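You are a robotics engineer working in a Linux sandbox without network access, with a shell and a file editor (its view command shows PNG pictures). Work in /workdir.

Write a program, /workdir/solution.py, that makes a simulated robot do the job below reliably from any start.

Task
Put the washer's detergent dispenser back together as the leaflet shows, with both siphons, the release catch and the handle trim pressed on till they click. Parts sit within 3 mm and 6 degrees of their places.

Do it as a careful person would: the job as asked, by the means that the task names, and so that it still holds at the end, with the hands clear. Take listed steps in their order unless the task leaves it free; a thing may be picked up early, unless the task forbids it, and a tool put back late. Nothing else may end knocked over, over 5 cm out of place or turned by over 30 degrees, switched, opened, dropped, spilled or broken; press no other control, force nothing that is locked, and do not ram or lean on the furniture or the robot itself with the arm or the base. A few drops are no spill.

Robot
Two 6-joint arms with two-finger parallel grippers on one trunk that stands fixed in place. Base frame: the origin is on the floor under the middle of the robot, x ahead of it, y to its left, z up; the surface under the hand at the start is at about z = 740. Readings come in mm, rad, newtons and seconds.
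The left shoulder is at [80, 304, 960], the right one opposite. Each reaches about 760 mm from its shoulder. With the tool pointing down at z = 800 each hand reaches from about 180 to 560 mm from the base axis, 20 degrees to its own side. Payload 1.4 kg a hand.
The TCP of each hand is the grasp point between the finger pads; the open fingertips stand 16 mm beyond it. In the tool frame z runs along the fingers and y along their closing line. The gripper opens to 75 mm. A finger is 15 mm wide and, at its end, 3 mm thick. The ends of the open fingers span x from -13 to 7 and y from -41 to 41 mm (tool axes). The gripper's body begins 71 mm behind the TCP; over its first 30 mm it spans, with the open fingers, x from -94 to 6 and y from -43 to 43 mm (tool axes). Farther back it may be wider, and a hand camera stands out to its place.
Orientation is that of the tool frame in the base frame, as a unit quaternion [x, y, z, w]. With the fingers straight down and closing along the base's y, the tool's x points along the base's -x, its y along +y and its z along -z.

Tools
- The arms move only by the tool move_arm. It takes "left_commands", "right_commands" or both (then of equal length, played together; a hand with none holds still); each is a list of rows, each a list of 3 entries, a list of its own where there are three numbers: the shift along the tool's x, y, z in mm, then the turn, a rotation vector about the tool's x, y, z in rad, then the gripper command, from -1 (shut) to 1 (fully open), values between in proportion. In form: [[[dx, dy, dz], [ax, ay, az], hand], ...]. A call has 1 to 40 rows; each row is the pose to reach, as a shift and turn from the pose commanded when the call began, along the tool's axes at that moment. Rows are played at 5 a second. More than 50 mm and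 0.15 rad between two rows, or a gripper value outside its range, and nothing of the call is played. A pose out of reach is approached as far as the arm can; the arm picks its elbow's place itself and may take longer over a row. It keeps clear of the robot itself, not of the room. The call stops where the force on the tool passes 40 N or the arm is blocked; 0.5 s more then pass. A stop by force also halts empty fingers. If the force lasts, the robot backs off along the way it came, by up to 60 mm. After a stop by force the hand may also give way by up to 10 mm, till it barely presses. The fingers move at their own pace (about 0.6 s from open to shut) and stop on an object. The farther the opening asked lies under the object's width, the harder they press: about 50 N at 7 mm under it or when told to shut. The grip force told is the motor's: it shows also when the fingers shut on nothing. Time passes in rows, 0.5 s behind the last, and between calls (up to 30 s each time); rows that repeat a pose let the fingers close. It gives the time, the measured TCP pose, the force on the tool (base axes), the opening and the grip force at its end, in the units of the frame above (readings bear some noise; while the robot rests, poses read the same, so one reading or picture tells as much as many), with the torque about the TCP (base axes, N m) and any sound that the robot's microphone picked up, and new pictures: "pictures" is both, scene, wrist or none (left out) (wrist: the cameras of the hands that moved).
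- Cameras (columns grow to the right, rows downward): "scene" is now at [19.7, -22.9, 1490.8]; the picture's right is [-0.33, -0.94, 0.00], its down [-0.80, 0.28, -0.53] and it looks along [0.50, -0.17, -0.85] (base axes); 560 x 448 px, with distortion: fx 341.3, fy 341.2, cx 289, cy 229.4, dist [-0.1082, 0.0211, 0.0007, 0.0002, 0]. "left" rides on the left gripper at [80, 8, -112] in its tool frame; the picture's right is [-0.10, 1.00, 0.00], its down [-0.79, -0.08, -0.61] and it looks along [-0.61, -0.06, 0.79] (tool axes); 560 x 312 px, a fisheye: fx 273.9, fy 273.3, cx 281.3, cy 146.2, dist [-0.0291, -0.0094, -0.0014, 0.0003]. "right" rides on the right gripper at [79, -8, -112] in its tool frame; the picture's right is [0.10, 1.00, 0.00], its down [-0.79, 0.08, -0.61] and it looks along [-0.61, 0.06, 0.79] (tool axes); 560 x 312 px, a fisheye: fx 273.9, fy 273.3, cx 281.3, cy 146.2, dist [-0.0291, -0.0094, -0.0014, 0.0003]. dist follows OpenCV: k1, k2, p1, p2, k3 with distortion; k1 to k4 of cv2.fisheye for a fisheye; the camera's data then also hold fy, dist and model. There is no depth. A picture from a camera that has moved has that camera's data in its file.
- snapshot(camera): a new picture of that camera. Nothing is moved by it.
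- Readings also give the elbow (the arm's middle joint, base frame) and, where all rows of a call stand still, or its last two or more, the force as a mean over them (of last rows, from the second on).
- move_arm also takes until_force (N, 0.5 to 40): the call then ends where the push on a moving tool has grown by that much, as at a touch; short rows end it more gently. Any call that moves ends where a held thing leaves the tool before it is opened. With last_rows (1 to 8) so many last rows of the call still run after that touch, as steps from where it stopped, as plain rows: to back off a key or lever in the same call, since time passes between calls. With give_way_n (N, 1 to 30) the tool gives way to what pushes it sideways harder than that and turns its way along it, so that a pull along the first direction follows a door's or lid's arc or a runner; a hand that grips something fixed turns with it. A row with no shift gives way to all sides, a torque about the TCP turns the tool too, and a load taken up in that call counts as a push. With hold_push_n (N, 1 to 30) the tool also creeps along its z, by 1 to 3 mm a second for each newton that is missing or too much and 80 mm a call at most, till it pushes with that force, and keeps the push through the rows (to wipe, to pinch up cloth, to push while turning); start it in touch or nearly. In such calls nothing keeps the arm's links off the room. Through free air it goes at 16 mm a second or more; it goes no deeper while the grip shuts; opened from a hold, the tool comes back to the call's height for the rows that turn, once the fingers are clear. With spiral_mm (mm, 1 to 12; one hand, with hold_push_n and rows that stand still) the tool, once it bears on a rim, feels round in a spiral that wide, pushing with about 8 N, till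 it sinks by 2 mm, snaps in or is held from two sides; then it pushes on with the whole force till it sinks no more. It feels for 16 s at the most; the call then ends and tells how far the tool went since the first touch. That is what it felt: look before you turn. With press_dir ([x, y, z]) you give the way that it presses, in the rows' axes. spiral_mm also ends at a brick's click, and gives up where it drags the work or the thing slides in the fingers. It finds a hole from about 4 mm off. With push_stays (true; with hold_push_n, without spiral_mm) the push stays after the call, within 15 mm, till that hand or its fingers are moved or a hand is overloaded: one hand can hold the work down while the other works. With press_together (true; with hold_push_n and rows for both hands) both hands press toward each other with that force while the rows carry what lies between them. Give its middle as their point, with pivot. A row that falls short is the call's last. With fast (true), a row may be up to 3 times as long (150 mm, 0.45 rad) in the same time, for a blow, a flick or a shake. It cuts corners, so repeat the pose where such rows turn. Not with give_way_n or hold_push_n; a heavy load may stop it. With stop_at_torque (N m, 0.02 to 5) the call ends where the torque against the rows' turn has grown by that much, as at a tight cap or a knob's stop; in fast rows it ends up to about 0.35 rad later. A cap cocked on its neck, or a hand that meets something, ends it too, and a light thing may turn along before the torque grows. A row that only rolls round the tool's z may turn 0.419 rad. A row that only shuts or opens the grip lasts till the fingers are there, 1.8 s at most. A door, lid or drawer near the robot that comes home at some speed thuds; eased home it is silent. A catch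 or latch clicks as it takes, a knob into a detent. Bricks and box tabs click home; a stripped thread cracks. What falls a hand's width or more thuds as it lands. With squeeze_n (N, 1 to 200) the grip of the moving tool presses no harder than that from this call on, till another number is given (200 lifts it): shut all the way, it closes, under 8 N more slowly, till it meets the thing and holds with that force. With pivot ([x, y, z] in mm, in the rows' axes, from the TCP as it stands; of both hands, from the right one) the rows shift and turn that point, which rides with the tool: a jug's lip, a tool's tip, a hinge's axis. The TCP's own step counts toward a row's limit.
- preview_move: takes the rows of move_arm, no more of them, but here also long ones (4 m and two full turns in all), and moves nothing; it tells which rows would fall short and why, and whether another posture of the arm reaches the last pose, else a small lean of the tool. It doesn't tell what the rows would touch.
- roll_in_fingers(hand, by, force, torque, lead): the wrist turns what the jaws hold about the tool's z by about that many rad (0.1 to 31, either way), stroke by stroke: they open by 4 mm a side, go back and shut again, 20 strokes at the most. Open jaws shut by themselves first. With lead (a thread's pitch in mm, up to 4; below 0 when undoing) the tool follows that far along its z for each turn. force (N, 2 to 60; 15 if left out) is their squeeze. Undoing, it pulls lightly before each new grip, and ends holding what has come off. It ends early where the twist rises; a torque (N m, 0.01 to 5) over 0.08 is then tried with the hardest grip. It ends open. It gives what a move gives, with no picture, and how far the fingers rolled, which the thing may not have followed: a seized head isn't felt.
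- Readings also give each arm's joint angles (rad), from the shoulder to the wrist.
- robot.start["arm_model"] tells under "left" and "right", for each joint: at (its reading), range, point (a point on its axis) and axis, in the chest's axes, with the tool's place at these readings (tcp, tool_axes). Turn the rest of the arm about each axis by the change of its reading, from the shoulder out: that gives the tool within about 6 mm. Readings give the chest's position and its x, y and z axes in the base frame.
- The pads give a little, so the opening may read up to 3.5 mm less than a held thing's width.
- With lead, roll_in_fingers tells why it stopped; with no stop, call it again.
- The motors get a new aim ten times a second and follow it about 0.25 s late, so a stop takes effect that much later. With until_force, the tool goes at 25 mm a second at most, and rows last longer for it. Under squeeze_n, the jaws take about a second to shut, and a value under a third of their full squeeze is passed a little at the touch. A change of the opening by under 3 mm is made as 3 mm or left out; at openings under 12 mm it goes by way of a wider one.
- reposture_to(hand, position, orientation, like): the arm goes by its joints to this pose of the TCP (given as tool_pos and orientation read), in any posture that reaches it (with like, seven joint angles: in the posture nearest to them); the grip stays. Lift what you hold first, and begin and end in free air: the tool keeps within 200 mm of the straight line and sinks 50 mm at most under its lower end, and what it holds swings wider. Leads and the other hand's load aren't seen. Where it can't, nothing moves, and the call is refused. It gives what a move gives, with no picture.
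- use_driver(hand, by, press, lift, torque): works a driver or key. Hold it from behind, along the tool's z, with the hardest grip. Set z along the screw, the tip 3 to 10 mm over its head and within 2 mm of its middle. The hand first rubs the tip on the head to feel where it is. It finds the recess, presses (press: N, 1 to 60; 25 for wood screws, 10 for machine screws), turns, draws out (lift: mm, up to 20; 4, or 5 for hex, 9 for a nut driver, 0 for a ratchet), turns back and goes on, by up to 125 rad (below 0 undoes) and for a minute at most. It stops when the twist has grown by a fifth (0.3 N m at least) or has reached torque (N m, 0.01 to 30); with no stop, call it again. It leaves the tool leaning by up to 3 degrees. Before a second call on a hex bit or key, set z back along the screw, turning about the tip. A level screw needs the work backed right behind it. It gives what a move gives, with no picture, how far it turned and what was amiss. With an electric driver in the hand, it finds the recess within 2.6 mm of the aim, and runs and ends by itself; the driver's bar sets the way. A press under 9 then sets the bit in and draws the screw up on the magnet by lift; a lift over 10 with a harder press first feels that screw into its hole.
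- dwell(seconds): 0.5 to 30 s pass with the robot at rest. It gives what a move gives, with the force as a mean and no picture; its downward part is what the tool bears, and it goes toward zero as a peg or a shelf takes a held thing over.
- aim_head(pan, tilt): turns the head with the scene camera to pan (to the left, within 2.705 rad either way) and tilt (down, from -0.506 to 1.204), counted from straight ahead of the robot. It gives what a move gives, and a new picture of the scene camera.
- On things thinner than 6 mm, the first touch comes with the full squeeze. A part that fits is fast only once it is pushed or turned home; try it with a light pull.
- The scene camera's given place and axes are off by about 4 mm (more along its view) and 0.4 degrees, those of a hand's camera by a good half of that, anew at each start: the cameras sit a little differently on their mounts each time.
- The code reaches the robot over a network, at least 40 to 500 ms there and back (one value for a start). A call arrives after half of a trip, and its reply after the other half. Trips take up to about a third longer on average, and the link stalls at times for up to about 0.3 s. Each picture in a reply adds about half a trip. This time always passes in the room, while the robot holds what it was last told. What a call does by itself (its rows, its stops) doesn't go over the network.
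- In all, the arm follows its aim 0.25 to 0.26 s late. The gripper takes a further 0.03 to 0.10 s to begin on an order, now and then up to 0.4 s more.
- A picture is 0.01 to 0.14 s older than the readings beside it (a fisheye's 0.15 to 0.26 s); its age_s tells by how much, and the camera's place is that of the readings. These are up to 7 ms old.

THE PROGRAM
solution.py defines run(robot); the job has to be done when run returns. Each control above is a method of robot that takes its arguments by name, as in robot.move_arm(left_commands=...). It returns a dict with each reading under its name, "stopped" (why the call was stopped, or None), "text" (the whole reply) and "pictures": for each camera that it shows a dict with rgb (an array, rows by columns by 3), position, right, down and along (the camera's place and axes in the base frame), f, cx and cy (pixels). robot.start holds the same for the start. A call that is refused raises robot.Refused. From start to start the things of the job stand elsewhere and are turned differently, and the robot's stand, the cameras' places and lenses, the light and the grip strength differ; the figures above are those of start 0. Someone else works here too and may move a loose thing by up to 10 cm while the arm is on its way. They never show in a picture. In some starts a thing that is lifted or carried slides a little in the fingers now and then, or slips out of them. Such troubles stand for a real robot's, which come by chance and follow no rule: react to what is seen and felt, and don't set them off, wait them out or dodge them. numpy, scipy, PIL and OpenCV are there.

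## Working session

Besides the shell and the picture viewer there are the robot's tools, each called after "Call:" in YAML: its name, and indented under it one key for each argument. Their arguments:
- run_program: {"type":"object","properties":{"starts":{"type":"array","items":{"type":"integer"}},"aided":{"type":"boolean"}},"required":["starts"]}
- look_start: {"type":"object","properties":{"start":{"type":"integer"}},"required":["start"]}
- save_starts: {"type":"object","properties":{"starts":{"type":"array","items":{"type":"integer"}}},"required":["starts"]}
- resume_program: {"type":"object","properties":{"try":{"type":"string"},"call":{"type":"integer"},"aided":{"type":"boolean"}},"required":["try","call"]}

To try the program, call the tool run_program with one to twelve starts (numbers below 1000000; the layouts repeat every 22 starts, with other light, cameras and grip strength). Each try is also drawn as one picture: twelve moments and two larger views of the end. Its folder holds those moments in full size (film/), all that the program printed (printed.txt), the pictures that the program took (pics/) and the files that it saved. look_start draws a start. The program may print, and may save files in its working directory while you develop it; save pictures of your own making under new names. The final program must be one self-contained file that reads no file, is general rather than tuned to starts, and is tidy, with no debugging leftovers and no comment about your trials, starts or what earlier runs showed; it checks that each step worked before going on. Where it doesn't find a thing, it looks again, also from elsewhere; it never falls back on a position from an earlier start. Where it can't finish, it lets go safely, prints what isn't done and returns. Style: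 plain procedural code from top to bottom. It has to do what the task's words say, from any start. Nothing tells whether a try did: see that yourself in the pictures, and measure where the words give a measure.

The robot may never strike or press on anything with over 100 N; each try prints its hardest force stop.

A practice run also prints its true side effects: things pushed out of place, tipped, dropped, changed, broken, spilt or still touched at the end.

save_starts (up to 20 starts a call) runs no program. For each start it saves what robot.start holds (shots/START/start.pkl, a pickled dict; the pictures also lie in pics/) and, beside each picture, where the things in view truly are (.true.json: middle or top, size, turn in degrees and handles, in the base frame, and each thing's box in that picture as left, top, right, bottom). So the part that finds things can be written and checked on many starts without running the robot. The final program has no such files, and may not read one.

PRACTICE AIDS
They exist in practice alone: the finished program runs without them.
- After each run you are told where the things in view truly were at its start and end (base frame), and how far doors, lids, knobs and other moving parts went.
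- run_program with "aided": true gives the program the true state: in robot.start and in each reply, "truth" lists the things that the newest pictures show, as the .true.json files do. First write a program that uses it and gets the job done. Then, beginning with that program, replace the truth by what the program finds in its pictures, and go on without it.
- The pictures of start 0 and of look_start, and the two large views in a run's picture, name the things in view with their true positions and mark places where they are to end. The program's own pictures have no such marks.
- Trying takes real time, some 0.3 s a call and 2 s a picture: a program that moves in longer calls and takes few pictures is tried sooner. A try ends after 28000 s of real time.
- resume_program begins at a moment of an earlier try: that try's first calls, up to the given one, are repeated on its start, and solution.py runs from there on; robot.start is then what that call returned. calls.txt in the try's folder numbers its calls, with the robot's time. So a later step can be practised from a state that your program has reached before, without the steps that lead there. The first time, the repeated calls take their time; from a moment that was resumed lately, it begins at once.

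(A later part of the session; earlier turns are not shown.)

```bash
cd /workdir && python dev/sum.py 052; grep -n "" runs/052_start391/printed.txt | sed -e 's/\.\{20,\}//' | cut -c1-220 | tail -75
```

```text
374 L0 bls:1@18 slid grs:1@15 soc:2 SQ SQ rec:1@18 gef:2 blb:1 slid frp:1 hat:2@15 All parts are fitted. t=999
377 L3 bls:1@18 grs:1@13 soc:1 rec:1@18 gef:1 blb:3 frp:1 slid hat:1@11 All parts are fitted. t=926
379 L5 slid tight bls:1@16 grs:1@18 soc:2 rec:1@16 gef:1 blb:1 frp:1 slid slid slid hat:3@15 All parts are fitted. t=998
382 L8 slid STOP bls:1@18 grs:1@18 soc:1 rec:1@19 gef:1 blb:1 frp:1 hat:4@17 All parts are fitted. t=919
385 L11 STOP bls:1@18 grs:1@13 soc:1 rec:2@18 gef:1 blb:1 frp:1 hat:3@14 All parts are fitted. t=1146
388 L14 bls:1@19 grs:1@19 soc:1 tight tight slid slid STOP rec:2@15 gef:1 blb:2 frp:1 hat:2@18 All parts are fitted. t=1373
389 L15 bls:1@11 slid grs:1@18 slid soc:2 slid rec:4@19 gef:1 blb:1 frp:1 hat:2@21 All parts are fitted. t=903
391 L17 bls:1@13 grs:1@15 soc:1 rec:1@16 gef:1 NOMOVE blb:1 STOP BACK(0) LOST NOMOVE DRAG Not fitted: front panel, han t=1227
392 L18 slid bls:1@15 grs:1@11 slid soc:1 rec:2@14 NOMOVE gef:1 rch rch blb:1 frp:1 hat:16@18 All parts are fitted. t=1277
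393 L19 bls:1@10 slid grs:1@13 soc:3 rec:1@20 gef:2 blb:1 frp:1 slid hat:4@18 All parts are fitted. t=940
394 L20 bls:1@11 grs:1@17 soc:2 rec:5@17 gef:1 blb:1 frp:1 hat:1@17 All parts are fitted. t=1033
395 L21 bls:1@20 grs:1@15 soc:1 rec:1@18 gef:1 blb:1 frp:1 hat:7@15 All parts are fitted. t=946
217:#132   pick 0.62 [ 2.5  0.8 16.7][-0.2 -0.1  0.1] anchor [-0.6 -3.5 -1.8]
218:#133   pick 0.70 [0.7 2.1 2.8][ 0.1 -0.1 -0.3] anchor [-0.6 -3.1 -2.2]
219:#134   pick 0.79 [-0.5  1.3 -1.2][ 0.2  0.  -0.4] anchor [-0.4 -2.5 -2.1]
220:#135   pick 0.71 [-0.4 -0.5 -0.5][ 0.2 -0.1 -0. ] anchor [-0.4 -2.  -2.1]
221:#136   shut 15.2 [-0.  -0.  -0.6][-0.  0.  0.]
222:    slid? 0.75 0.78 [np.int64(53), np.int64(59)] [-0.6 -0.3  1.6][0.6 0.3 0. ]
223:  lifted 0.75 15.2 [-0.2 -0.2 -0.2][ 0.2 -0.2 -0. ]
224:#137   over spot 0.82 15.2 [-0.2 -0.2  0.7][ 0.2 -0.  -0. ]
225:#138   down [ 1.9  1.3 -3.6][ 0.2 -0.3 -0.1]
226:#139 inspect bleach baffle left 0.83 [707.2  61.7 778. ] [-0. -0.  1.]
227:#140 plan bleach baffle 6.7 left w22+24 lean 60->60 skew 0 roll -10->-55 m 0.30 0.58 to [430.  45.] up [0. 0. 1.] yaw 90 gap 24
228:  pick 0.95 [20.5 -3.4 36.9][ 1.3 -0.5  0.9] anchor [-4.4 -2.4  0.2]
229:#141   pick 0.92 [17.6 -5.7 18.6][1.8 0.4 0.4] anchor [-6.7 -4.4 -0.1]
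230:#142   pick 0.89 [ 0.9 -1.7 -0.9][-0.5  0.1 -0.2] anchor [-6.9 -4.5  0.8]
231:#143   pick 0.85 [ 1.4  0.4 -0.2][-0.8  0.2 -0.5] anchor [-7.1 -4.6  1. ]
232:#144   shut 21.1 [ 1.5  0.  -0.3][0.  0.1 0. ]
233:    slid? 0.89 0.89 [np.int64(88), np.int64(88)] [ 0.1 -0.2 -0.8][ 0.1 -0.   0.2]
234:  lifted 0.89 21.1 [ 1.5 -0.2 -0.7][0.1 0.2 0.1]
235:#145   over spot 0.91 21.1 [ 0.1 -0.3 -0.4][-0.   0.1  0.1]
236:#146   down [ 1.8 -1.  -2.4][-0.1 -0.1 -0.2]
237:#147 inspect bleach baffle left 0.87 [427.4  47.7 771.9] [-0. -0.  1.]
238:#148 plan bleach baffle 0.3 right w4+24 lean 10->10 skew 0 roll 41->0 m 0.22 0.92 to SEAT up [ 0. -0.  1.] yaw 110 gap 9
239:  pick 0.94 [ 0.3  4.9 52.5][0.4 0.1 0.9] anchor [-0.2  2.8 -0.2]
240:#149   pick 0.93 [ 0.3 -0.6 18.6][0.2 0.  0.8] anchor [-1.   2.4 -0.4]
241:#150   pick 0.94 [-1.  -2.6  1.2][0.2 0.2 0.4] anchor [-0.4  1.7 -0.2]
242:#151   pick 0.96 [-1.9 -1.6 -1.6][ 0.1 -0.2 -0.1] anchor [0.4 0.8 0. ]
243:#152   pick 0.96 [ 0.  -0.8 -0.1][ 0.3 -0.1  0. ] anchor [0.2 0.4 0.2]
244:#153   shut 3.1 [-0.6 -0.  -2.9][-0. -0. -0.]
245:    slid? 0.85 0.81 [np.int64(48), np.int64(48)] [-0.2 -0.  -0.7][-0.1  0.   0.2]
246:  lifted 0.85 3.1 [-0.7  0.  -3.3][-0.1 -0.1  0.1]
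247:#154   ins 0.93 0.91 [-1.  -1.7 76.1] [ 0.2 -0.2  0.1] hand 3.1 [-0.1  0.  -0.3][-0.2 -0.   0.1]
248:#155   ins 0.93 0.90 [-2.1 -1.5 54.8] [ 0.1 -0.4  0.1] hand 3.1 [-0.   0.  -0.1][-0.2  0.   0.1]
249:#156   ins 0.92 0.86 [ 0.1 -1.3 51.6] [-0.   0.1  0.1] hand 3.1 [-0.   0.  -0.2][-0.2 -0.   0.1]
250:#157   ins 0.92 0.92 [ 0.4  0.1 52.3] [-0.   0.   0.1] hand 3.1 [-0.1  0.  -0.2][-0.2 -0.1  0.1]
251:#158   tap [0. 0.] [-0.1  0.4 36.6] level 45.0
252:  ins 0.93 0.59 [-0.5  0.2  0.3] [-0.2 -0.2 -0.2] hand 3.1 [-0.   0.  -0.1][-0.1  0.   0. ]
253:#159   home? bleach baffle 0.98 [-0.4  0.3 -0.1][-0.  -0.   0.3]
254:#160 SEATED bleach baffle clicked False t=1002
255:inspect front panel left 0.86 [337.2  46.6 775.5] [ 0. -0.  1.]
256:#161 plan front panel 0.2 left w16+24 lean 0->1 skew 0 roll 95->65 m 0.40 0.43 to SEAT up [-0.  0.  1.] yaw -70 gap 9
257:  pick 0.82 [-1.1 -2.  48.1][ 0.5 -0.   0.1] anchor [ 1.7  0.4 -0.6]
258:#162   pick 0.86 [-1.8  3.1 22.8][-0.4 -0.3  0.1] anchor [ 1.4  0.  -0.8]
259:#163   pick 0.86 [-0.2  0.7 -0.3][-0.1  0.3  0.1] anchor [ 1.3 -0.1 -0.6]
260:#164   shut 15.2 [ 0.1  0.  -1.8][ 0.   0.3 -0. ]
261:    slid? 0.83 0.84 [np.int64(51), np.int64(51)] [-0.5 -0.1  1. ][0.1 0.  0.1]
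262:  lifted 0.83 15.2 [-0.1 -0.  -1.4][-0.   0.2  0.2]
263:#165    >> heard: thud | stopped in row 5 (left hand): the held thing left the tool; the commanded pose is now the measured one [ 1.4  0.7 -1.1] t=1026
264:PUT BACK front panel
265:LOST front panel 0.0
266:#166 inspect front panel left 0.41 [465.4   9.6 757.4] [-0.  -0.9  0.4]
267:#167 inspect front panel left 0.26 [334.4  59.3 776.4] [ 0. -0.  1.]
268:#168 room front panel 0.99 [ 455.  -137.1  780. ]
269:#169 inspect front panel right 0.43 [ 435.  -159.6  781.2] [-0. -0.  1.]
270:#170 inspect front panel right 0.67 [ 452.5 -134.1  768. ] [ 0. -0.  1.]
271:#171 plan front panel 1.6 right w16+21 lean -1->0 skew 9 roll 96->16 m 0.38 0.63 to SEAT up [-0. -0.  1.] yaw -70 gap 9
272:  pick 0.48 [-2.4  1.2 49.7][0.7 0.2 2.3] anchor [2.  1.7 0.3]
273:#172   pick 0.43 [-2.1 -3.7 20.4][-0.2 -0.1 -1.2] anchor [-1.7  0.7  0.1]
274:#173   pick 0.43 [-5.3  0.6 -0.1][-0.1  0.  -0.5] anchor [-0.7 -2.6  0.4]
275:#174   pick 0.47 [-0.3  0.2  0.2][-0.2 -0.   0.1] anchor [-1.3 -1.7 -0.1]
276:#175   shut 5.9 [-0.1 -0.  -0.8][-0.  0.  0.]
277:inspect front panel right 0.71 [ 315.4 -153.7  754.5] [ 0. -1.  0.]
278:#176 inspect front panel right 0.69 [ 318.7 -145.5  758.1] [ 0. -1. -0.]
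279:#177 plan front panel 7.0 right w66+9 lean -8->-27 skew 10 roll -59->-99 m 0.90 0.32 to [ 421. -450.] up [ 0. -1.  0.] yaw 179 gap 24
280:  pick 0.42 [-4.  -9.8 50.9][-0.1  0.3 -0.9] anchor [9.8 4.5 0.2]
281:#178 inspect front panel right 0.64 [ 311.6 -260.   757.4] [-0.  -0.9  0.4]
282:#179 inspect front panel right 0.27 [ 349.4 -254.5  776.5] [-0. -0.  1.]
283:#180 inspect front panel right 0.40 [ 294.7 -260.5  776.2] [ 0. -0.  1.]
284:#181 room front panel 0.85 [778.9  52.5 760.5]
285:#182 inspect front panel left 0.79 [771.1  80.4 760. ] [-0. -1. -0.]
286:#183 plan front panel inf NO MOVE
287:work pose: stay 11.7 move 12.6 there 11.2
288:plan drag front panel inf 60 None
289:Not fitted: front panel, handle trim
290:t=1227 
291:
```

View /workdir/runs/052_start391/film.png

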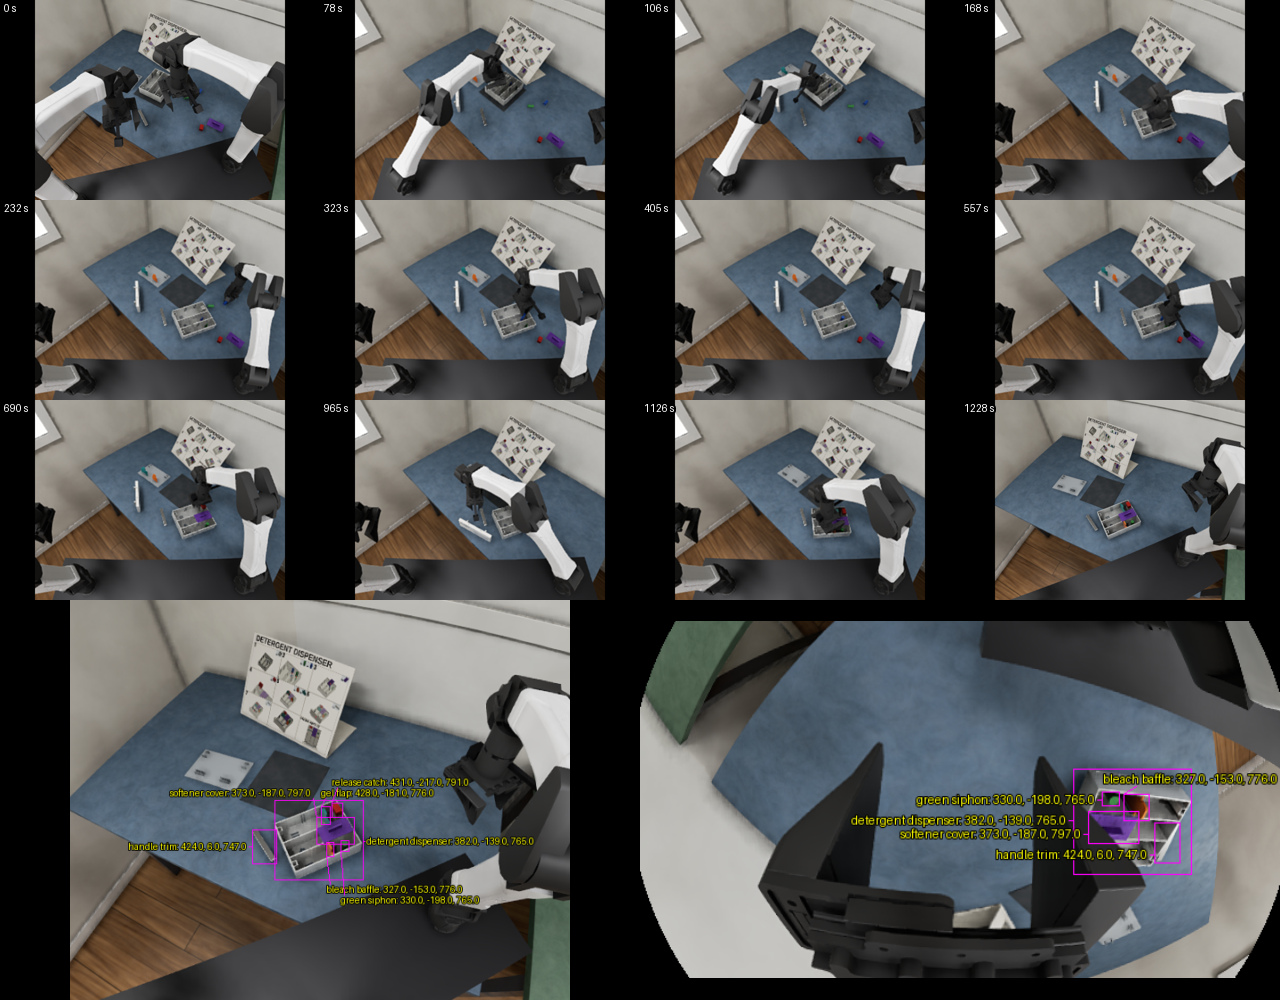

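```bash
cd /workdir && cat src/p6_room.py
```

```text
# ---------------------------------------------------------------- the room

CELL, MAP_CORNER, MAP_SHAPE = 2.0, np.array([-100.0, -900.0]), (620, 900)
GRID = np.dstack([*(np.indices(MAP_SHAPE) * CELL + MAP_CORNER[:, None, None] + CELL / 2), np.full(MAP_SHAPE, TABLE_Z)])
room = {'bare': np.zeros(MAP_SHAPE, bool), 'floor': np.full(MAP_SHAPE, TABLE_Z + 160, np.float32)}
ruled_out = []


def cells(points):
    index = ((points[..., :2] - MAP_CORNER) / CELL).astype(int)
    return np.clip(index[..., 0], 0, MAP_SHAPE[0] - 1), np.clip(index[..., 1], 0, MAP_SHAPE[1] - 1)


def disc(radius):
    size = 2 * int(round(radius / CELL)) + 1
    return cv2.getStructuringElement(cv2.MORPH_ELLIPSE, (size, size))


def hull_of(mask):
    return cv2.fillConvexPoly(np.zeros(mask.shape, np.uint8), cv2.convexHull(cv2.findNonZero(mask.astype(np.uint8))), 1) > 0


def ground_under(points):
    """The cells under the hull of some points."""
    mask = np.zeros(MAP_SHAPE, bool)
    mask[cells(points)] = True
    return hull_of(mask)


def blue_of_table(view):
    blue = cv2.GaussianBlur(view['log'][..., 2] - view['log'][..., 0], (0, 0), 1) > 0.2
    _, labels, sizes, _ = cv2.connectedComponentsWithStats(cv2.morphologyEx(blue.astype(np.uint8), cv2.MORPH_OPEN, disc(4)))
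    return labels == 1 + sizes[1:, cv2.CC_STAT_AREA].argmax()


def see_table(view):
    """Notes where the table is bare and how far it goes. Beyond it and the robot there may be walls."""
    pixels = project(view, apply(inv(view['pose']), GRID.reshape(-1, 3))).reshape(*MAP_SHAPE, 2)
    room['bare'] |= (sample(blue_of_table(view).astype(np.float32), pixels) > 0.5) & in_picture(view, pixels)
    room['table'] = hull_of(room['bare'])
    x, y = GRID[..., 0], np.abs(GRID[..., 1])
    room['floor'] = np.where(hull_of(room['table'] | ((x < 300) & (y < 530))), TABLE_Z, 1400).astype(np.float32)
    room['floor'][(x < 160) & (y < 410)] = 895


def heights(things, floor=None):
    """The height of whatever stands on each cell."""
    top = (room['floor'] if floor is None else floor).copy()
    for name, T in things.items():
        points = apply(T, SHAPE[name]['skin'])
        np.maximum.at(top, cells(points), points[:, 2].astype(np.float32))
    return top


def resting(name, up, yaw, spot):
    """The pose of a thing that rests with its middle over a spot: on the table, on the slotted rest or in the dispenser."""
    R, level = turn(Z * yaw) @ turn(aligning(np.array(up, float) + 1e-9 * X, Z)), TABLE_Z
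    if name in PARTS and is_over('rest', spot):
        level += 6
    elif name in PARTS and is_over('dispenser', spot):
        level = places['dispenser'][2, 3] + 3
    middle, lowest = R @ SHAPE[name]['middle'], (SHAPE[name]['corners'] @ R[2]).min()
    return pose((spot[0] - middle[0], spot[1] - middle[1], level - lowest), R)


def is_over(base, spot, margin=0):
    return base in places and (np.abs(apply(inv(places[base]), (*spot[:2], TABLE_Z))[:2]) < SHAPE[base]['size'][:2] / 2 + margin).all()


def is_over_dispenser(name):
    x, y, _ = apply(inv(places['dispenser']), middle_of(name)) if name in PARTS and 'dispenser' in places else np.full(3, np.inf)
    return abs(x) < 78 and -112 < y < 95


def is_on_guide(name):
    return is_over_dispenser(name) and np.linalg.norm(apply(inv(places['dispenser']), middle_of(name))[:2] - PARTS[name][0][:2]) < 8


def settled(name, T):
    """The nearest of a thing's ways to rest."""
    R = T[:3, :3]
    if name in SIPHONS and abs(R[2, 2]) < 0.7:
        R = np.array([Z, unit(np.cross(R[:, 2], Z)), unit(R[:, 2] * (1, 1, 0))]).T
    elif name in PLATES and R[2, :2].min() < -0.7:
        R = R @ HALF_TURN[:3, :3]
    up = max(RESTS[name], key=lambda up: R[2] @ up)
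    spin = turn(aligning(R @ up, Z)) @ R @ resting(name, up, 0, (0, 0))[:3, :3].T
    return resting(name, up, np.arctan2(spin[1, 0], spin[0, 0]), apply(T, SHAPE[name]['middle']))


def settle(name):
    place(name, settled(name, places[name]))


def is_propped(name, T):
    """Whether a part at this pose lies on or against something, rather than in one of its ways to rest."""
    rest, middle = settled(name, T), SHAPE[name]['middle']
    axis = 2 if name in SIPHONS else slice(3)
    tilt = np.abs(np.abs(T[2, axis]) - np.abs(rest[2, axis])).max()
    return name in PARTS and (tilt > 0.12 or apply(T - rest, middle)[2] > 12)


def looseness(name):
    """How many times less sure than on the bare table a thing's height and tilt are: it may have one end on the slotted rest."""
    by_rest = name in PARTS and name not in PLATES and is_over('rest', middle_of(name), SHAPE[name]['size'].max() / 2)
    return 3 if by_rest or is_propped(name, places[name]) else 1


def unexplained(view, name):
    """A map of where the picture shows something of the thing's colour that isn't yet known."""
    like, table = likeness(view, name), blue_of_table(view)
    weight = like.copy() if name in HUES else (~table & (like > np.median(like[table]) + 0.4)).astype(np.float32)
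    known = [(T, SHAPE[other]['corners']) for other, T in places.items()
             if other != name and (other != 'rest' or name == 'handle trim') and (name not in HUES or other == 'leaflet')]
    if name in SIPHONS and 'dispenser' in places:
        known += [(places['dispenser'], skin((x - 8, x + 8, y - 8, y + 8, low, high), 99)) for x, y, _, low, high in POSTS]
    for T, corners in known:
        cv2.fillConvexPoly(weight, cv2.convexHull(project(view, apply(inv(view['pose']) @ T, corners)).astype(np.int32)), 0)
    return weight


def likely_spots(view, name):
    """Points over the table where the thing may be."""
    width = np.sort(SHAPE[name]['size'])[1] * view['f'] / (view['pose'][2, 3] - TABLE_Z + 100)
    weight = cv2.GaussianBlur(unexplained(view, name) * hull_of(blue_of_table(view)), (0, 0), min(width / 4, 3 if name in HUES else 8))
    level, least, spots = TABLE_Z + min(SHAPE[name]['size'][2] / 2, 130), max(0.04, 0.25 * weight.max()), []
    while weight.max() > least and len(spots) < 24:
        pixel = cv2.minMaxLoc(weight)[3]
        cv2.circle(weight, pixel, int(np.clip(width / 2, 9, 30)), 0, -1)
        ray, eye = view['pose'][:3, :3] @ rays(view, pixel), view['pose'][:3, 3]
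        if ray[2] < -0.3:
            spots.append(eye + ray * (level - eye[2]) / ray[2])
    return spots


def may_lie(name, T):
    """Whether a thing may lie so: not under or behind the leaflet or in the dispenser's walls, nor where it was sought in vain."""
    middle = apply(T, SHAPE[name]['middle'])
    x, y, _ = apply(inv(places['leaflet']), middle) if name != 'leaflet' and 'leaflet' in places else np.full(3, np.inf)
    if name in PARTS and is_over('dispenser', middle, 20):
        if within(SHAPE['dispenser']['bulk'], apply(inv(places['dispenser']) @ T, SHAPE[name]['edges'][:, 0])).mean() > 0.25:
            return False
    return not (abs(x) < 235 and y > -15) and all(np.linalg.norm(middle - spot) > 25 for spot in ruled_out)


def locate(view, name, spots, reach, ups):
    """Tries every turn of the thing, in each way to rest, within reach mm of the spots; gives the best fit and its pose."""
    set_screens(view, name)
    to_camera, size = inv(view['pose']), SHAPE[name]['size'].max()
    scale = view['f'] / np.linalg.norm(spots[0] - view['pose'][:3, 3])
    step, count = np.clip(max(size / 25, reach / 20) * scale, 1.2, 6), 36 if size > 80 else 18
    fits, level = [(0.0, 0.0, resting(name, ups[0], 0, spots[0]))], spread((30, 30, 2), 1, to_camera)[:3, :3]
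    for up in ups:
        guesses = [to_camera @ resting(name, up, yaw, spot) for spot in spots for yaw in np.arange(count) * 2 * np.pi / count]
        found = [view['pose'] @ T for _, T, _ in search(view, name, guesses, level, reach * scale, step)]
        for T in [T for T in found if may_lie(name, T)][:8 if len(ups) == 1 else 5]:
            middle = apply(T, SHAPE[name]['middle'])
            turns = [turned(T, Z * angle / count, middle) for angle in (-2, 0, 2)]
            T, fit, _ = best_fit(view, name, turns, pose(middle), 6 / scale, (8, 8, 2), (0.8, 0.8, 5))
            fits.append((fit + sum(row[0] for row in search(view, name, [to_camera @ T], level, 0, 1.5)), fit, T))
    return max(fits, key=lambda item: item[0])[1:]


def colour_patch(view, name):
    """The pixels of a large patch of a part's colour that lies on the table near its known place."""
    if (name, 'patch') not in view['maps']:
        _, labels, sizes, centres = cv2.connectedComponentsWithStats((unexplained(view, name) > 0.5).astype(np.uint8))
        eye, sight = view['pose'][:3, 3], rays(view, centres) @ view['pose'][:3, :3].T
        spots, sizes = eye + sight * (TABLE_Z + 30 - eye[2]) / np.minimum(sight[:, 2:], -0.01), np.r_[0, sizes[1:, cv2.CC_STAT_AREA]]
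        away = np.linalg.norm(spots - middle_of(name), axis=1)
        merit = np.minimum(sizes, 2000) / (60 + away) * ((sizes > 150) & (away < 160) & room['table'][cells(spots)])
        view['maps'][name, 'patch'] = np.argwhere((labels > 0) & (labels == merit.argmax()))[:, ::-1]
    return view['maps'][name, 'patch']


def credible(view, name, fit, T):
    """A fit with its pose, rated lower where it leaves much of the part's colour unexplained, or little of the trim in sight."""
    seen = inv(view['pose']) @ T
    if name == 'handle trim':
        fit *= min(1, outline(view, name, seen)[4] / 0.6)
    elif name in HUES and len(colour_patch(view, name)):
        points, (u, v) = apply(seen, SHAPE[name]['skin'][::3]), colour_patch(view, name).T
        pixels = project(view, points[~screened(view, seen, points)]).astype(np.int32)
        covered = np.zeros(view['rgb'].shape[:2], np.uint8)
        if len(pixels):
            cv2.fillConvexPoly(covered, cv2.convexHull(pixels), 1)
        fit *= min(1, 0.2 + covered[v, u].mean())
    return fit, T


def colour_shows(view, name):
    """Whether a part's colour fills much of its outline, as it does also where gloss hides its edges."""
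    pixels = project(view, apply(inv(view['pose']) @ places[name], SHAPE[name]['skin'][::7]))
    return name in HUES and np.mean(sample(likeness(view, name), pixels) * in_picture(view, pixels)) > 0.4


def poses_like(view, name, patch, attitudes):
    """For each attitude the pose in which the thing is about as wide as a patch of pixels in all directions, the likest first."""
    eye, sight = view['pose'][:3, 3], rays(view, patch) @ view['pose'][:3, :3].T
    ahead = unit(sight.mean(0))
    ways = turn(np.arange(16)[:, None] * ahead * np.pi / 8) @ unit(np.cross(ahead, X))
    points = SHAPE[name]['edges'][::3, 0] if name in SIPHONS else SHAPE[name]['corners']
    points, far = (points - SHAPE[name]['middle']) @ np.swapaxes(attitudes, 1, 2), (TABLE_Z + 40 - eye[2]) / ahead[2]
    seen, model = (sight @ ways.T / (sight @ ahead)[:, None]).max(0), (points @ ways.T / (far + points @ ahead)[..., None]).max(1)
    centred = np.eye(16) - ways @ ways.T / 8
    scale = model @ centred @ seen / np.sum(model @ centred * model, 1)
    rest = seen - scale[:, None] * model
    middle = eye + (ahead + rest @ ways / 8) * far / scale[:, None]
    height = middle[:, 2] + points[..., 2].min(1) - TABLE_Z
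    order = np.argsort(np.abs(rest @ centred).mean(1) + (np.abs(height - 32) > 45))
    return pose(middle - attitudes @ SHAPE[name]['middle'], attitudes)[order]


def locate_propped(view, name):
    """Fits a coloured part to its patch, level on the dispenser's rim or in any attitude; gives the best fit and its pose."""
    patch, eye, to_camera, fits = colour_patch(view, name), view['pose'][:3, 3], inv(view['pose']), []
    level = np.array([resting(name, up, yaw, (0, 0))[:3, :3] for up in RESTS[name] for yaw in np.arange(72) * np.pi / 36])
    guesses = [(T, 0.12, 10, 10) for T in poses_like(view, name, patch, Rotation.random(4000, random_state=0).as_matrix())[:24]]
    for T in poses_like(view, name, patch, level)[:24]:
        middle, rise = apply(T, SHAPE[name]['middle']), places['dispenser'][2, 3] + 50 - apply(T, SHAPE[name]['corners'])[:, 2].min()
        if abs(rise) < 20 and is_over('dispenser', middle, 10):
            guesses.append((shifted(T, (middle - eye) * rise / (middle - eye)[2]), 0, 2, 4))
    props = obstacles(all_but(name))[1]
    for T, unlikely, millimetres, degrees in guesses:
        known = spread((8, 8, millimetres), (degrees, degrees, 10), inv(T) @ pose(apply(T, SHAPE[name]['middle'])))
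        T, fit, _ = refine(view, name, to_camera @ T, to_camera @ T, known, (8, 6, 4, 3, 2, 2, 1.5))
        T = view['pose'] @ T
        points = apply(T, SHAPE[name]['edges'][:, 0])
        borne = (props[cells(points)] > np.maximum(points[:, 2] - 8, TABLE_Z)).any() and points[:, 2].min() > TABLE_Z - 8
        unlikely += 0.2 * (name == 'softener cover' and T[2, 2] < 0)
        fits.append(credible(view, name, (fit - unlikely) * borne * may_lie(name, T), T))
    return max(fits, key=lambda item: item[0])


def see_room(view, names):
    """Looks for the named things in a picture that shows much of the table."""
    for name in names:
        spots, reach = likely_spots(view, name), np.clip(np.sort(SHAPE[name]['size'])[1] / 2, 14, 70)
        best = 0.5
        for ups in (RESTS[name][:1], RESTS[name][1:]):
            if spots and ups and best < 0.7:
                fit, T = locate(view, name, spots, reach, ups)
                if fit > best:
                    best, places[name] = fit + 0.1 * (fit < 0.6), T
                    settle(name)
        LOG('room', name, '%.2f' % best, middle_of(name) if name in places else None)  # DEV
    plates = [middle_of(name) for name in PLATES if name in places]
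    if 'rest' in names and 'rest' in places and plates and apply(inv(places['rest']), plates)[:, 1].mean() > 0:
        places['rest'] = places['rest'] @ HALF_TURN
```

```bash
cd /workdir && cat src/p7_planning.py
```

```text
# ---------------------------------------------------------------- planning

def finger_outline():
    """Points on one finger, with y counted outward from its pad."""
    points = []
    for z in (16, 12, 8, 4, 0, -4, -9, -14, -20, -26, -32, -38, -44, -50):
        back, thick = np.interp(-z, -FINGER[:, 0], FINGER[:, 1]), 2 + 0.39 * (16 - z)
        points += [(back, 0, z), (7.2, 0, z)] + [(x, thick, z) for x in np.linspace(back, 7.2, int((7.2 - back) / 9) + 2)]
    return np.array(points)


FINGER_POINTS = finger_outline()
PAD_POINTS = np.array([(x, 0, z) for x in (-4, -1, 2, 5) for z in (16, 14, 12, 9, 6)])
BODY_POINTS = np.concatenate([skin((-98, 8, -52, 52, -100, -56), 22), skin((66, 96, -22, 22, -130, -98), 22),
                              skin((8, 66, -20, 20, -125, -104), 30), skin((-85, 0, -40, 40, -260, -130), 45)])
DISPENSER_GROUND = skin((-96, 96, -112, 96, 0, 0), 12)
STEP_COST, HARD_TO_TAKE = 1.2, 5.5
RAKE_GAP = 22  # mm by which the panel is stood behind a part that it is to sweep
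LEAST_STEEP = -0.3  # how far down the fingers have to point at least
grasps = {}
strokes = []  # for each attempt to drag a thing: where it lay and in which direction it was drawn
attempts = {}  # for the steps 'take' and 'seat' on a thing: the hand and its axes in each attempt since the last that worked


def finger_points(openings):
    points = FINGER_POINTS + np.asarray(openings, float)[..., None, None] * Y / 2
    return np.concatenate([points, points * (1, -1, 1)], -2)


def grasps_of(name):
    """All ways to hold a thing: the tool's pose in the thing's frame, the point held, the width there and a cost."""
    if name not in grasps:
        found = []
        for point, axis, width, cost in HOLDS[name]:
            for closing in (np.array(axis), -np.array(axis)):
                back = Y if closing[2] else Z
                for angle in np.arange(-180, 180, 10) if name in HOLLOW or closing[2] else np.arange(-130, 131, 10):
                    R = np.array([np.cross(back, closing), closing, -back]).T @ turn(Y * angle * DEG)
                    for depth in (2, 4.5, 7, 10):
                        T = pose(point + R[:, 2] * (depth - 16), R)
                        points = np.concatenate([finger_points(width + 4), finger_points(width + 16), BODY_POINTS])
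                        if not within(SHAPE[name]['bulk'] + (-1.2, 1.2) * 3, apply(T, points)).any():
                            found.append((T, point, width, cost + 0.03 * (10 - depth)))
        grasps[name] = dict(zip(('tool', 'point', 'width', 'cost'), map(np.array, zip(*found))))
    return grasps[name]


def obstacles(things):
    """Height maps in which the things are widened by a little and by a good margin."""
    top = heights(things)
    return cv2.dilate(top, disc(2)), cv2.dilate(top, disc(12))


def all_but(*names):
    return {name: T for name, T in places.items() if name not in names}


def headroom(points, top):
    return (points[..., 2] - top[cells(points)]).min(-1)


def postures(hand, target, leans, sides, rolls):
    """The tool's axes for an arm that points at a target, leaned outward and aside and rolled by so many degrees."""
    swing = turn(Z * np.arctan2(*(target - arm_base(hand))[1::-1]))
    return np.array([swing @ turn(-Y * lean * DEG) @ turn(X * side * DEG) @ DOWN @ turn(Z * roll * DEG)
                     for lean in leans for side in sides for roll in rolls])


def arm_cost(hand, T, lift):
    """How awkward it is for the arm to reach these tool poses and to rise from them."""
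    joints, margin = room_to_move(hand, T)
    margin = np.minimum(margin, room_to_move(hand, shifted(T, Z * lift))[1])
    lean, across = np.arccos(np.clip(-T[..., 2, 2], -1, 1)), np.clip(np.abs(joints[..., 0]) - 0.85, 0, 2) / 0.4
    return np.where(margin > 0.06, (lean / (55 * DEG)) ** 2 + across ** 2 + 1.2 * np.clip(1 - margin / 0.3, 0, 1) ** 2, np.inf)


def crowding(T, widths, maps, gaps):
    """How tight it is round the hand at these poses, and by how much the fingers can best open there."""
    costs, best = np.full(len(T), np.inf), np.zeros(len(T))
    for first in range(0, len(T), 500):
        some = np.arange(first, min(first + 500, len(T)))
        body = headroom(apply(T[some], BODY_POINTS), maps[1])
        some, body = some[body > 6], body[body > 6]
        for gap in gaps:
            points = apply(T[some], finger_points(np.minimum(widths[some] + gap, 75)))
            free = headroom(points, maps[0]) > 1.0
            some, body, points = some[free], body[free], points[free]
            costs[some] = 0.4 * (headroom(points, maps[1]) < 0) + 0.5 * np.clip(1 - body / 25, 0, 1) + 0.05 * (gaps[-1] - gap)
            best[some] = gap
    return costs, best


def off_the_table(T, widths, most):
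    """These poses of the tool, raised by so much at most to keep its fingertips off the table."""
    return shifted(T, Z * np.clip(TABLE_Z + 1.2 - apply(T, finger_points(widths + 8))[..., 2].min(1), 0, most)[:, None])


def slim_bite(name, by, tools):
    """A cost for grasps, with the tool at these poses in the thing's frame, in which a pad gets little more than an edge."""
    grasp, boxes = grasps_of(name), SHAPE[name]['bulk']
    point, across = grasp['point'][by, None], np.abs(grasp['tool'][by, None, :3, 1]) < 0.9
    held = ((point > boxes[:, 0::2] - 1) & (point < boxes[:, 1::2] + 1)).all(-1)
    wanted = np.minimum(np.where(across, (boxes[:, 1::2] - boxes[:, 0::2]) / 2, np.inf).min(-1), 8)
    bites = []
    for sign in (-1, 1):
        pad = apply(tools, PAD_POINTS + sign * Y * grasp['width'][by, None, None] / 2)[:, :, None]
        inside = np.where(across[:, None], np.minimum(pad - boxes[:, 0::2], boxes[:, 1::2] - pad), np.inf).min(-1).max(1)
        bites.append(np.where(held, inside / wanted, -1).max(1))
    return 8 * np.clip(1 - np.minimum(*bites), 0, 2) ** 2


def from_above(name, thing, propped):
    """The grasps in which the fingers point down. They close level too, unless there may be room under the thing."""
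    T = thing @ grasps_of(name)['tool']
    return np.nonzero((T[:, 2, 2] < LEAST_STEEP) & ((np.abs(T[:, 2, 1]) < 0.06) | propped | (name == 'front panel')))[0]


def failures(step, name, T):
    """For each hand and pose of the tool: how often a step on a thing has failed with the tool turned about so."""
    return sum(np.equal(list(hands), hand)[:, None] & (np.sum(axes * T[..., :3, :3], (-2, -1)) > 1 + 2 * np.cos(30 * DEG))
               for hand, axes in attempts.get((step, name), ()))


def holding_costs(name, poses, maps, lift=45, propped=False):
    """For each hand, pose of the thing and grasp: the cost of holding it so. Also the gap for the fingers."""
    grasp = grasps_of(name)
    costs, gap = np.full((2, len(poses), len(grasp['cost'])), np.inf, np.float32), np.zeros((len(poses), len(grasp['cost'])), np.float32)
    for at, thing in enumerate(poses):
        T, by = thing @ grasp['tool'], from_above(name, thing, propped)
        arm = np.array([arm_cost(hand, T[by], lift) for hand in hands])
        by, arm = by[np.isfinite(arm).any(0)], arm[:, np.isfinite(arm).any(0)]
        T = off_the_table(T[by], grasp['width'][by], 7) if name in PLATES else T[by]
        tight, gap[at, by] = crowding(T, grasp['width'][by], maps, (8, 16, 24))
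        costs[:, at, by] = arm + tight + grasp['cost'][by] / 2
    return costs, gap


def picking_costs(name, maps):
    """For each hand and grasp: the cost of taking the thing from its place, the tool's pose on it and the opening.

    Out at the arm's reach the fingers may meet a loose thing askew; it then turns into line as they shut.
    A plate that lies flat is taken by the very tips.
    """
    grasp, place = grasps_of(name), places[name]
    lift, propped = 55 if name in PLATES else 40, is_propped(name, place)
    costs, gap = holding_costs(name, place[None], maps, lift, propped)
    T = place @ grasp['tool']
    tools = inv(place) @ off_the_table(T, grasp['width'], 7 * (name in PLATES))
    costs, tools, opening = costs[:, 0], np.array([tools] * 2), np.array([grasp['width'] + gap[0]] * 2)
    usable = from_above(name, place, propped)
    yaws, tilts = (np.union1d(angles, np.negative(angles)) for angles in SKEWS.get(name, ((0,), (0,))))
    point, along = apply(place, grasp['point'][usable]), unit(np.cross(T[usable, :3, 1], Z))
    for awkward, yaw, tilt in sorted((0.8 + (yaw / 25) ** 2 + (tilt / 15) ** 2, yaw, tilt) for yaw in yaws for tilt in tilts):
        if awkward > costs.min() + 2.4:
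            break
        R = turn(Z * yaw * DEG) @ turn(along * tilt * DEG)
        askew = pose(point - (R @ point[..., None])[..., 0], R) @ T[usable]
        wide = grasp['width'][usable] + 0.5 * (abs(yaw) + abs(tilt))
        askew = off_the_table(askew, wide, 7 if name in PLATES else 2.5 + abs(tilt) / 6)
        tight, gap = crowding(askew, wide, maps, (8, 16))
        slim = slim_bite(name, usable, inv(place) @ askew)
        for k, hand in enumerate(hands):
            cost = arm_cost(hand, askew, lift) + tight + grasp['cost'][usable] / 2 + awkward + slim
            better = cost < costs[k, usable]
            chosen = usable[better]
            costs[k, chosen], tools[k, chosen], opening[k, chosen] = cost[better], inv(place) @ askew[better], (wide + gap)[better]
    return costs + failures('take', name, place @ tools), tools, np.minimum(opening, 75)


def seats_of(name):
    """The poses in the dispenser's frame in which the part is home."""
    count = 12 if name in SIPHONS else 1 if name == 'front panel' else 2
    return pose(PARTS[name][0], turn(np.arange(count)[:, None] * Z * 2 * np.pi / count))


def seat_crowding(name):
    """For each seat and grasp: how tight it is round the hand in the dispenser, and the gap that the fingers can open by."""
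    body, order, grasp = pose((500, 0, TABLE_Z)), list(PARTS), grasps_of(name)
    things = {other: body @ seats_of(other)[0] for other in order[:order.index(name)]}
    top = heights(dict(things, dispenser=body), np.full(MAP_SHAPE, TABLE_Z, np.float32))
    T = shifted((body @ seats_of(name)[:, None] @ grasp['tool']).reshape(-1, 4, 4), -Z * 4)
    costs, gap = np.full(len(T), np.inf), np.zeros(len(T))
    upright = T[:, 2, 2] < (-0.9 if name in CLICKING else -0.5)
    widths = np.tile(grasp['width'], len(seats_of(name)))[upright]
    costs[upright], gap[upright] = crowding(T[upright], widths, (cv2.dilate(top, disc(1)), cv2.dilate(top, disc(10))), (1, 5, 9))
    costs[gap < 5] = np.inf
    return costs.reshape(-1, len(grasp['cost'])), gap.reshape(-1, len(grasp['cost']))


def seating_costs(name, bodies, maps):
    """For each hand, pose of the dispenser, seat and grasp: the cost of fitting the part so."""
    grasp, (tight, _) = grasps_of(name), seat_crowding(name)
    seat, by = np.nonzero(np.isfinite(tight))
    tools, back = np.unique((seats_of(name)[seat] @ grasp['tool'][by]).round(4) + 0.0, axis=0, return_inverse=True)
    costs = np.zeros((2, len(bodies), len(tools)), np.float32)
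    for at, body in enumerate(bodies):
        T = body @ tools
        lean = np.arccos(np.clip(-T[:, 2, 2], -1, 1))
        blocked = headroom(apply(T, BODY_POINTS[::3]), maps[1]) < 6
        for k, hand in enumerate(hands):
            cost = arm_cost(hand, T, PARTS[name][1] + 35) + (lean / (30 * DEG)) ** 2
            if name in CLICKING:
                # To press, the arm needs short levers, and room toward the trunk for the pose that it is then sent to.
                out = np.linalg.norm((T[:, :3, 3] - arm_base(hand))[:, :2], axis=-1)
                cost += (out / 480) ** 2 + np.clip((345 - T[:, 0, 3]) / 22, 0, 5) ** 2
            costs[k, at] = np.where(blocked, np.inf, cost)
    return costs[:, :, back.ravel()] + (tight[seat, by] + grasp['cost'][by]).astype(np.float32), seat, by


def footprint(name):
    low, high = SHAPE[name]['corners'].min(0), SHAPE[name]['corners'].max(0)
    return skin(np.c_[low, high], max(12, SHAPE[name]['size'].max() / 12))


def distance_to(mask):
    return cv2.distanceTransform((~mask).astype(np.uint8), cv2.DIST_L2, 3) * CELL


def room_to_take_plates():
    """The cells that a hand covers low down when it takes the plates, which may stand far out, in the easiest way."""
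    mask = np.zeros(MAP_SHAPE, bool)
    for name in PLATES:
        if name in places and name not in seated:
            costs, tools, _ = picking_costs(name, obstacles(all_but('dispenser', *PARTS)))
            points = apply(places[name] @ tools[np.unravel_index(costs.argmin(), costs.shape)], BODY_POINTS)
            if np.isfinite(costs.min()) and points[:, 2].min() < TABLE_Z + 95:
                mask |= ground_under(points[points[:, 2] < TABLE_Z + 95])
    return mask


def free_poses(name, keep_clear):
    """Ways to put the part down on bare table, with a cost for being near other things or walls."""
    space = distance_to((heights(all_but(name)) > TABLE_Z) | ~room['bare'] | keep_clear)
    spots = [(x, y) for x in range(250, 620, 45) for y in range(-495, 500, 45) if space[cells(np.array((x, y)))] > 25]
    ups = [up for up in RESTS[name] if up[2] > places[name][2, 2] - 0.3]
    poses = np.array([resting(name, up, yaw, spot) for spot in spots for up in ups for yaw in np.arange(12) * np.pi / 6]).reshape(-1, 4, 4)
    gap, walls = space[cells(apply(poses, footprint(name)))].min(1), distance_to(room['floor'] > 1000)[cells(poses[:, :3, 3])]
    costs = np.where(gap > 18, np.clip(1 - gap / 60, 0, 1) + np.clip(2.5 - walls / 60, 0, 2) + 1.5 * (name in PLATES), np.inf)
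    chosen = np.random.default_rng(0).permutation(np.nonzero(np.isfinite(costs))[0])[:600]
    return poses[chosen], costs[chosen]


def cheapest_chain(pick, put, remaining, extra):
    """The first move of the cheapest chain of moves; gives its whole cost, the hand, the grasp and the pose's number.

    A chain ends at a pose for what remains to be done from there, and each pose on the way costs its extra.
    """
    for _ in range(3):
        onward = (put + (remaining + extra)[:, None]).min(1)
        remaining = np.minimum(remaining, (put + onward[:, None]).min((0, 2)) + STEP_COST)
    total = pick[:, None] + put + (remaining + extra)[:, None]
    hand, at, by = np.unravel_index(total.argmin(), total.shape)
    return total.min(), hand, by, at


def move_of(name, picking, hand, by, goal, gap, home):
    grasp = grasps_of(name)
    return {'name': name, 'hand': list(hands)[hand], 'pick': picking[1][hand, by], 'opening': picking[2][hand, by],
            'held': grasp['tool'][by], 'point': grasp['point'][by], 'width': grasp['width'][by], 'goal': goal, 'gap': gap, 'home': home}


def plan_stopover(name, picking, ending, by, keep_clear=False, most=np.inf):
    """The cheapest chain of moves over the table toward a last one that costs so much with these grasps: its cost and first move."""
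    poses, extra = free_poses(name, room_to_take_plates() | keep_clear)
    if not len(poses):
        return np.inf, None
    put, gap = holding_costs(name, poses, obstacles(all_but(name)))
    remaining = (put[:, :, by] + ending).min((0, 2)) + STEP_COST
    cost, hand, grasp, at = cheapest_chain(picking[0], put, np.minimum(remaining, most), extra)
    return cost, move_of(name, picking, hand, grasp, poses[at], gap[at, grasp], False)


def plan_part(name, body, keep_clear=None):
    """The next move that brings a part toward its seat in the dispenser at this pose, or only aside from some cells."""
    picking, aside = picking_costs(name, obstacles(all_but(name))), keep_clear is not None
    seating, seat, by = seating_costs(name, body[None], obstacles(all_but('dispenser', name, *(PARTS if aside else seated))))
    seating[:, 0] += 0.7 * failures('seat', name, body @ seats_of(name)[seat] @ grasps_of(name)['tool'][by])
    direct = picking[0][:, by] + seating[:, 0]
    best, move = np.inf, None
    if not aside and np.isfinite(direct).any():
        best, (hand, k) = direct.min(), np.unravel_index(direct.argmin(), direct.shape)
        move = move_of(name, picking, hand, by[k], seats_of(name)[seat[k]], seat_crowding(name)[1][seat[k], by[k]], True)
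    if best > picking[0].min() + seating.min() + STEP_COST + 0.6 or aside:
        cost, stopover = plan_stopover(name, picking, seating, by, *((keep_clear, 50) if aside else ()))
        if cost < best:
            best, move = cost, stopover
    LOG('plan', name, '%.1f' % best, describe(move))  # DEV
    return move


def fingertip_poses(name):
    """Ways to rest the shut fingertips on top of a thing, best first: rows of cost, hand and the tool's pose."""
    sides = places[name][:3, :3] * SHAPE[name]['size']
    spots = middle_of(name) + np.outer((0, -0.2, 0.2), sides[:, np.linalg.norm(sides[:2], axis=0).argmax()])
    spots[:, 2] = cv2.dilate(heights({name: places[name]}), disc(2))[cells(spots)]
    around, whole, found = obstacles(all_but(name))[0], obstacles(places)[1], []
    for hand in hands:
        R = postures(hand, spots[0], range(0, 71, 5), (-10, 0, 10), range(-115, 116, 23))
        tips = R @ (1.5, 0, 16) * (1, 1, 0) + Z * (finger_points(0) @ R[:, 2].T).min(0)[:, None]
        for spot, off_middle in zip(spots, (0, 0.7, 0.7)):
            T = pose(spot - tips, R)
            body = headroom(apply(T, BODY_POINTS), whole)
            cost = arm_cost(hand, T, 35) + off_middle + np.clip(1 - body / 15, 0, 1)
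            usable = np.isfinite(cost) & (body > 3) & (headroom(apply(T, finger_points(0)), around) > 1)
            found += [(cost[k], hand, T[k]) for k in np.nonzero(usable)[0]]
    return sorted(found, key=lambda row: row[0])[:60]


def hardship(name):
    """How hard it is to take a thing from where it lies."""
    return picking_costs(name, obstacles(all_but(name)))[0].min() + 2 * len(attempts.get(('take', name), ()))


def reach_to(name):
    return min(np.linalg.norm((middle_of(name) - arm_base(hand))[:2]) for hand in hands)


def is_far_out(name):
    """Whether a part is hard to take for lying at the end of the arms' reach, while the panel is still loose to fetch it with."""
    return 'front panel' not in (name, *seated) and reach_to(name) > 600 and hardship(name) > HARD_TO_TAKE


def sweeps_of(name):
    """Ways to sweep a part nearer with the standing panel: rows of the panel's pose behind it, the way, and the hardship left."""
    start, top, found = places[name], obstacles(all_but(name, 'front panel'))[1], []
    body, middle, far = apply(start, footprint(name)), middle_of(name), reach_to(name)
    for angle, length in [(angle, length) for angle in np.arange(24) * np.pi / 12 for length in (60, 100)]:
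        ahead, aside = turn(Z * angle).T[:2]
        way, behind = ahead * (length + RAKE_GAP), middle - ahead * (np.ptp(body @ ahead) / 2 + 8 + RAKE_GAP)
        steps = np.linspace(0, 1, 8)[:, None, None] * way
        poses = [resting('front panel', Z, angle + half * np.pi, behind + side * aside) for half in (-0.5, 0.5) for side in (-50, 50)]
        poses = [T for T in poses if top[cells(np.r_[apply(T, footprint('front panel')), body] + steps)].max() <= TABLE_Z]
        places[name] = shifted(start, ahead * length)
        if poses and reach_to(name) < far - 20:
            left = min(hardship(name), 20) + reach_to(name) / 100
            found += [(T, way, left) for T in poses]
        places[name] = start
    return found


def plan_raking(name):
    """The next move of the front panel toward sweeping a part nearer with it."""
    rake, sweeps = 'front panel', sweeps_of(name)
    if not sweeps:
        return None
    (poses, ways, left), maps = map(np.array, zip(*sweeps)), obstacles(all_but(name, rake))
    picking, (behind, gap) = picking_costs(rake, obstacles(all_but(rake))), holding_costs(rake, poses, maps)
    sweeping = np.maximum(behind, holding_costs(rake, shifted(poses, ways), maps)[0]) + left[:, None]
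    direct = picking[0][:, None] + sweeping
    cost, move = plan_stopover(rake, picking, sweeping.min(1, keepdims=True), slice(None))
    if direct.min() < cost:
        cost, (hand, at, by) = direct.min(), np.unravel_index(direct.argmin(), direct.shape)
        move = dict(move_of(rake, picking, hand, by, poses[at], gap[at, by], False), sweep=(name, ways[at]))
    LOG('plan rake', name, '%.1f' % cost, describe(move), move and (move['point'], move.get('sweep')))  # DEV
    return move if np.isfinite(cost) else None


def plan_dragging(name):
    """How to draw a low thing that is hard to take to where that is easier: the hand, its pose on the thing and the way.

    Across its narrow side is best, since a thing that the fingertips slide on may still tip over that way.
    """
    start, maps = places[name], obstacles(all_but(name))
    body, points = apply(start, footprint(name)), np.concatenate([finger_points(0), BODY_POINTS])
    if hardship(name) < HARD_TO_TAKE or body[:, 2].max() > TABLE_Z + 40 or is_over_dispenser(name):
        return None
    best, plan, touches = np.inf, None, fingertip_poses(name)
    in_vain = [direction for spot, direction in strokes if np.linalg.norm(spot - middle_of(name)) < 10]
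    for way in [turn(Z * angle) @ X * length for angle in np.arange(12) * np.pi / 6 for length in (45, 90)]:
        steps = np.linspace(0.3, 1, 6)[:, None, None] * way
        if (maps[0][cells(body + steps)] > body[:, 2].min() + 3).any() or not room['table'][cells(body + 1.3 * way)].all():
            continue
        free = [row for row in touches if np.isfinite(arm_cost(row[1], shifted(row[2], way), 35))
                and headroom(apply(row[2], points) + steps, maps[0]).min() > 1]
        if free:
            cost, hand, touch = free[0]
            places[name] = shifted(start, way)
            cost += min(picking_costs(name, maps)[0].min(), 20) + 2 * np.mean(~room['bare'][cells(body + way)])
            cost += np.linalg.norm(middle_of(name) - arm_base(hand)) / 200 + np.ptp(body @ unit(way)) / 15
            cost += sum(direction @ unit(way) > 0.9 for direction in in_vain)
            places[name] = start
            if cost < best:
                best, plan = cost, (hand, inv(start) @ touch, way)
    LOG('plan drag', name, '%.1f' % best, len(touches), plan and (plan[0], lean_of(start @ plan[1]), room_to_move(plan[0], start @ plan[1]), plan[2]))  # DEV
    return plan


def plan_laying_by(hand, tilt=0):
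    """A free place where the hand can put down what it holds, at a tilt about its x, and the gap that the fingers can open by."""
    state = hands[hand]
    poses, costs = free_poses(state['load'], room_to_take_plates())
    poses = shifted(poses @ pose(axes=turn(X * tilt)), Z * abs(np.sin(tilt)) * SHAPE[state['load']]['size'][1] / 2)
    T = shifted(poses, Z * (2 + 6 * abs(tilt))) @ inv(state['held'])
    tight, gap = crowding(T, np.full(len(T), state['width']), obstacles(all_but(state['load'])), (8, 16, 24))
    costs = costs + tight + arm_cost(hand, T, 45)
    return (poses[costs.argmin()], gap[costs.argmin()]) if np.isfinite(costs).any() else (state['origin'], 8)


def in_the_way(mask):
    """The loose parts that lie on or by some cells."""
    space = distance_to(mask)
    loose = [name for name in PARTS if name in places and name not in seated]
    return [name for name in loose if space[cells(apply(places[name], footprint(name)))].min() < 18]


def plan_dispenser(worth):
    """The next move toward the pose where the dispenser is best worked on, if that is worth so much."""
    todo, needed = [name for name in PARTS if name not in seated], room_to_take_plates()
    fixed = obstacles(all_but('dispenser', *PARTS))
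    space = distance_to((fixed[0] > TABLE_Z) | ~room['table'] | needed)
    bodies = np.array([resting('dispenser', Z, yaw, (x, y)) for x in range(280, 530, 30) for y in range(-320, 321, 40)
                       for yaw in np.arange(18) * np.pi / 9])
    bodies = np.concatenate([places['dispenser'][None], bodies[space[cells(apply(bodies, DISPENSER_GROUND))].min(1) > 12]])
    ground = cells(apply(bodies, DISPENSER_GROUND))
    work, extra = 40.0 * needed[ground].any(1), np.full(len(bodies), STEP_COST)
    for name in todo:
        seating, _, by = seating_costs(name, bodies, fixed)
        pick = picking_costs(name, obstacles(all_but(name)))[0] if name in places else np.zeros((2, len(grasps_of(name)['cost'])))
        easiest = np.minimum(pick.min(1), 8)
        regrasped = np.minimum(easiest + STEP_COST + 1, easiest[::-1] + STEP_COST + 2.5) + 3 * (name in PLATES)
        work += np.minimum((np.minimum(pick[:, by], regrasped[:, None])[:, None] + seating).min((0, 2)), 40)
        if name in places:
            gap = distance_to(ground_under(apply(places[name], footprint(name))))[ground].min(1)
            work += 0.5 * np.clip(1 - gap / 50, 0, 1)
            extra += (gap < 18) * (8 if name in PLATES else 4 if name == 'front panel' else 1.5)
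    picking = picking_costs('dispenser', obstacles(all_but('dispenser')))
    put, gap = holding_costs('dispenser', bodies, fixed)
    cost, hand, by, at = cheapest_chain(picking[0], put, work, extra)
    LOG('work pose: stay %.1f move %.1f there %.1f' % (work[0], cost, work[at]))  # DEV
    if cost + worth >= work[0]:
        return None
    move = move_of('dispenser', picking, hand, by, bodies[at], gap[at, by], False)
    LOG(describe(move))  # DEV
    return move
```

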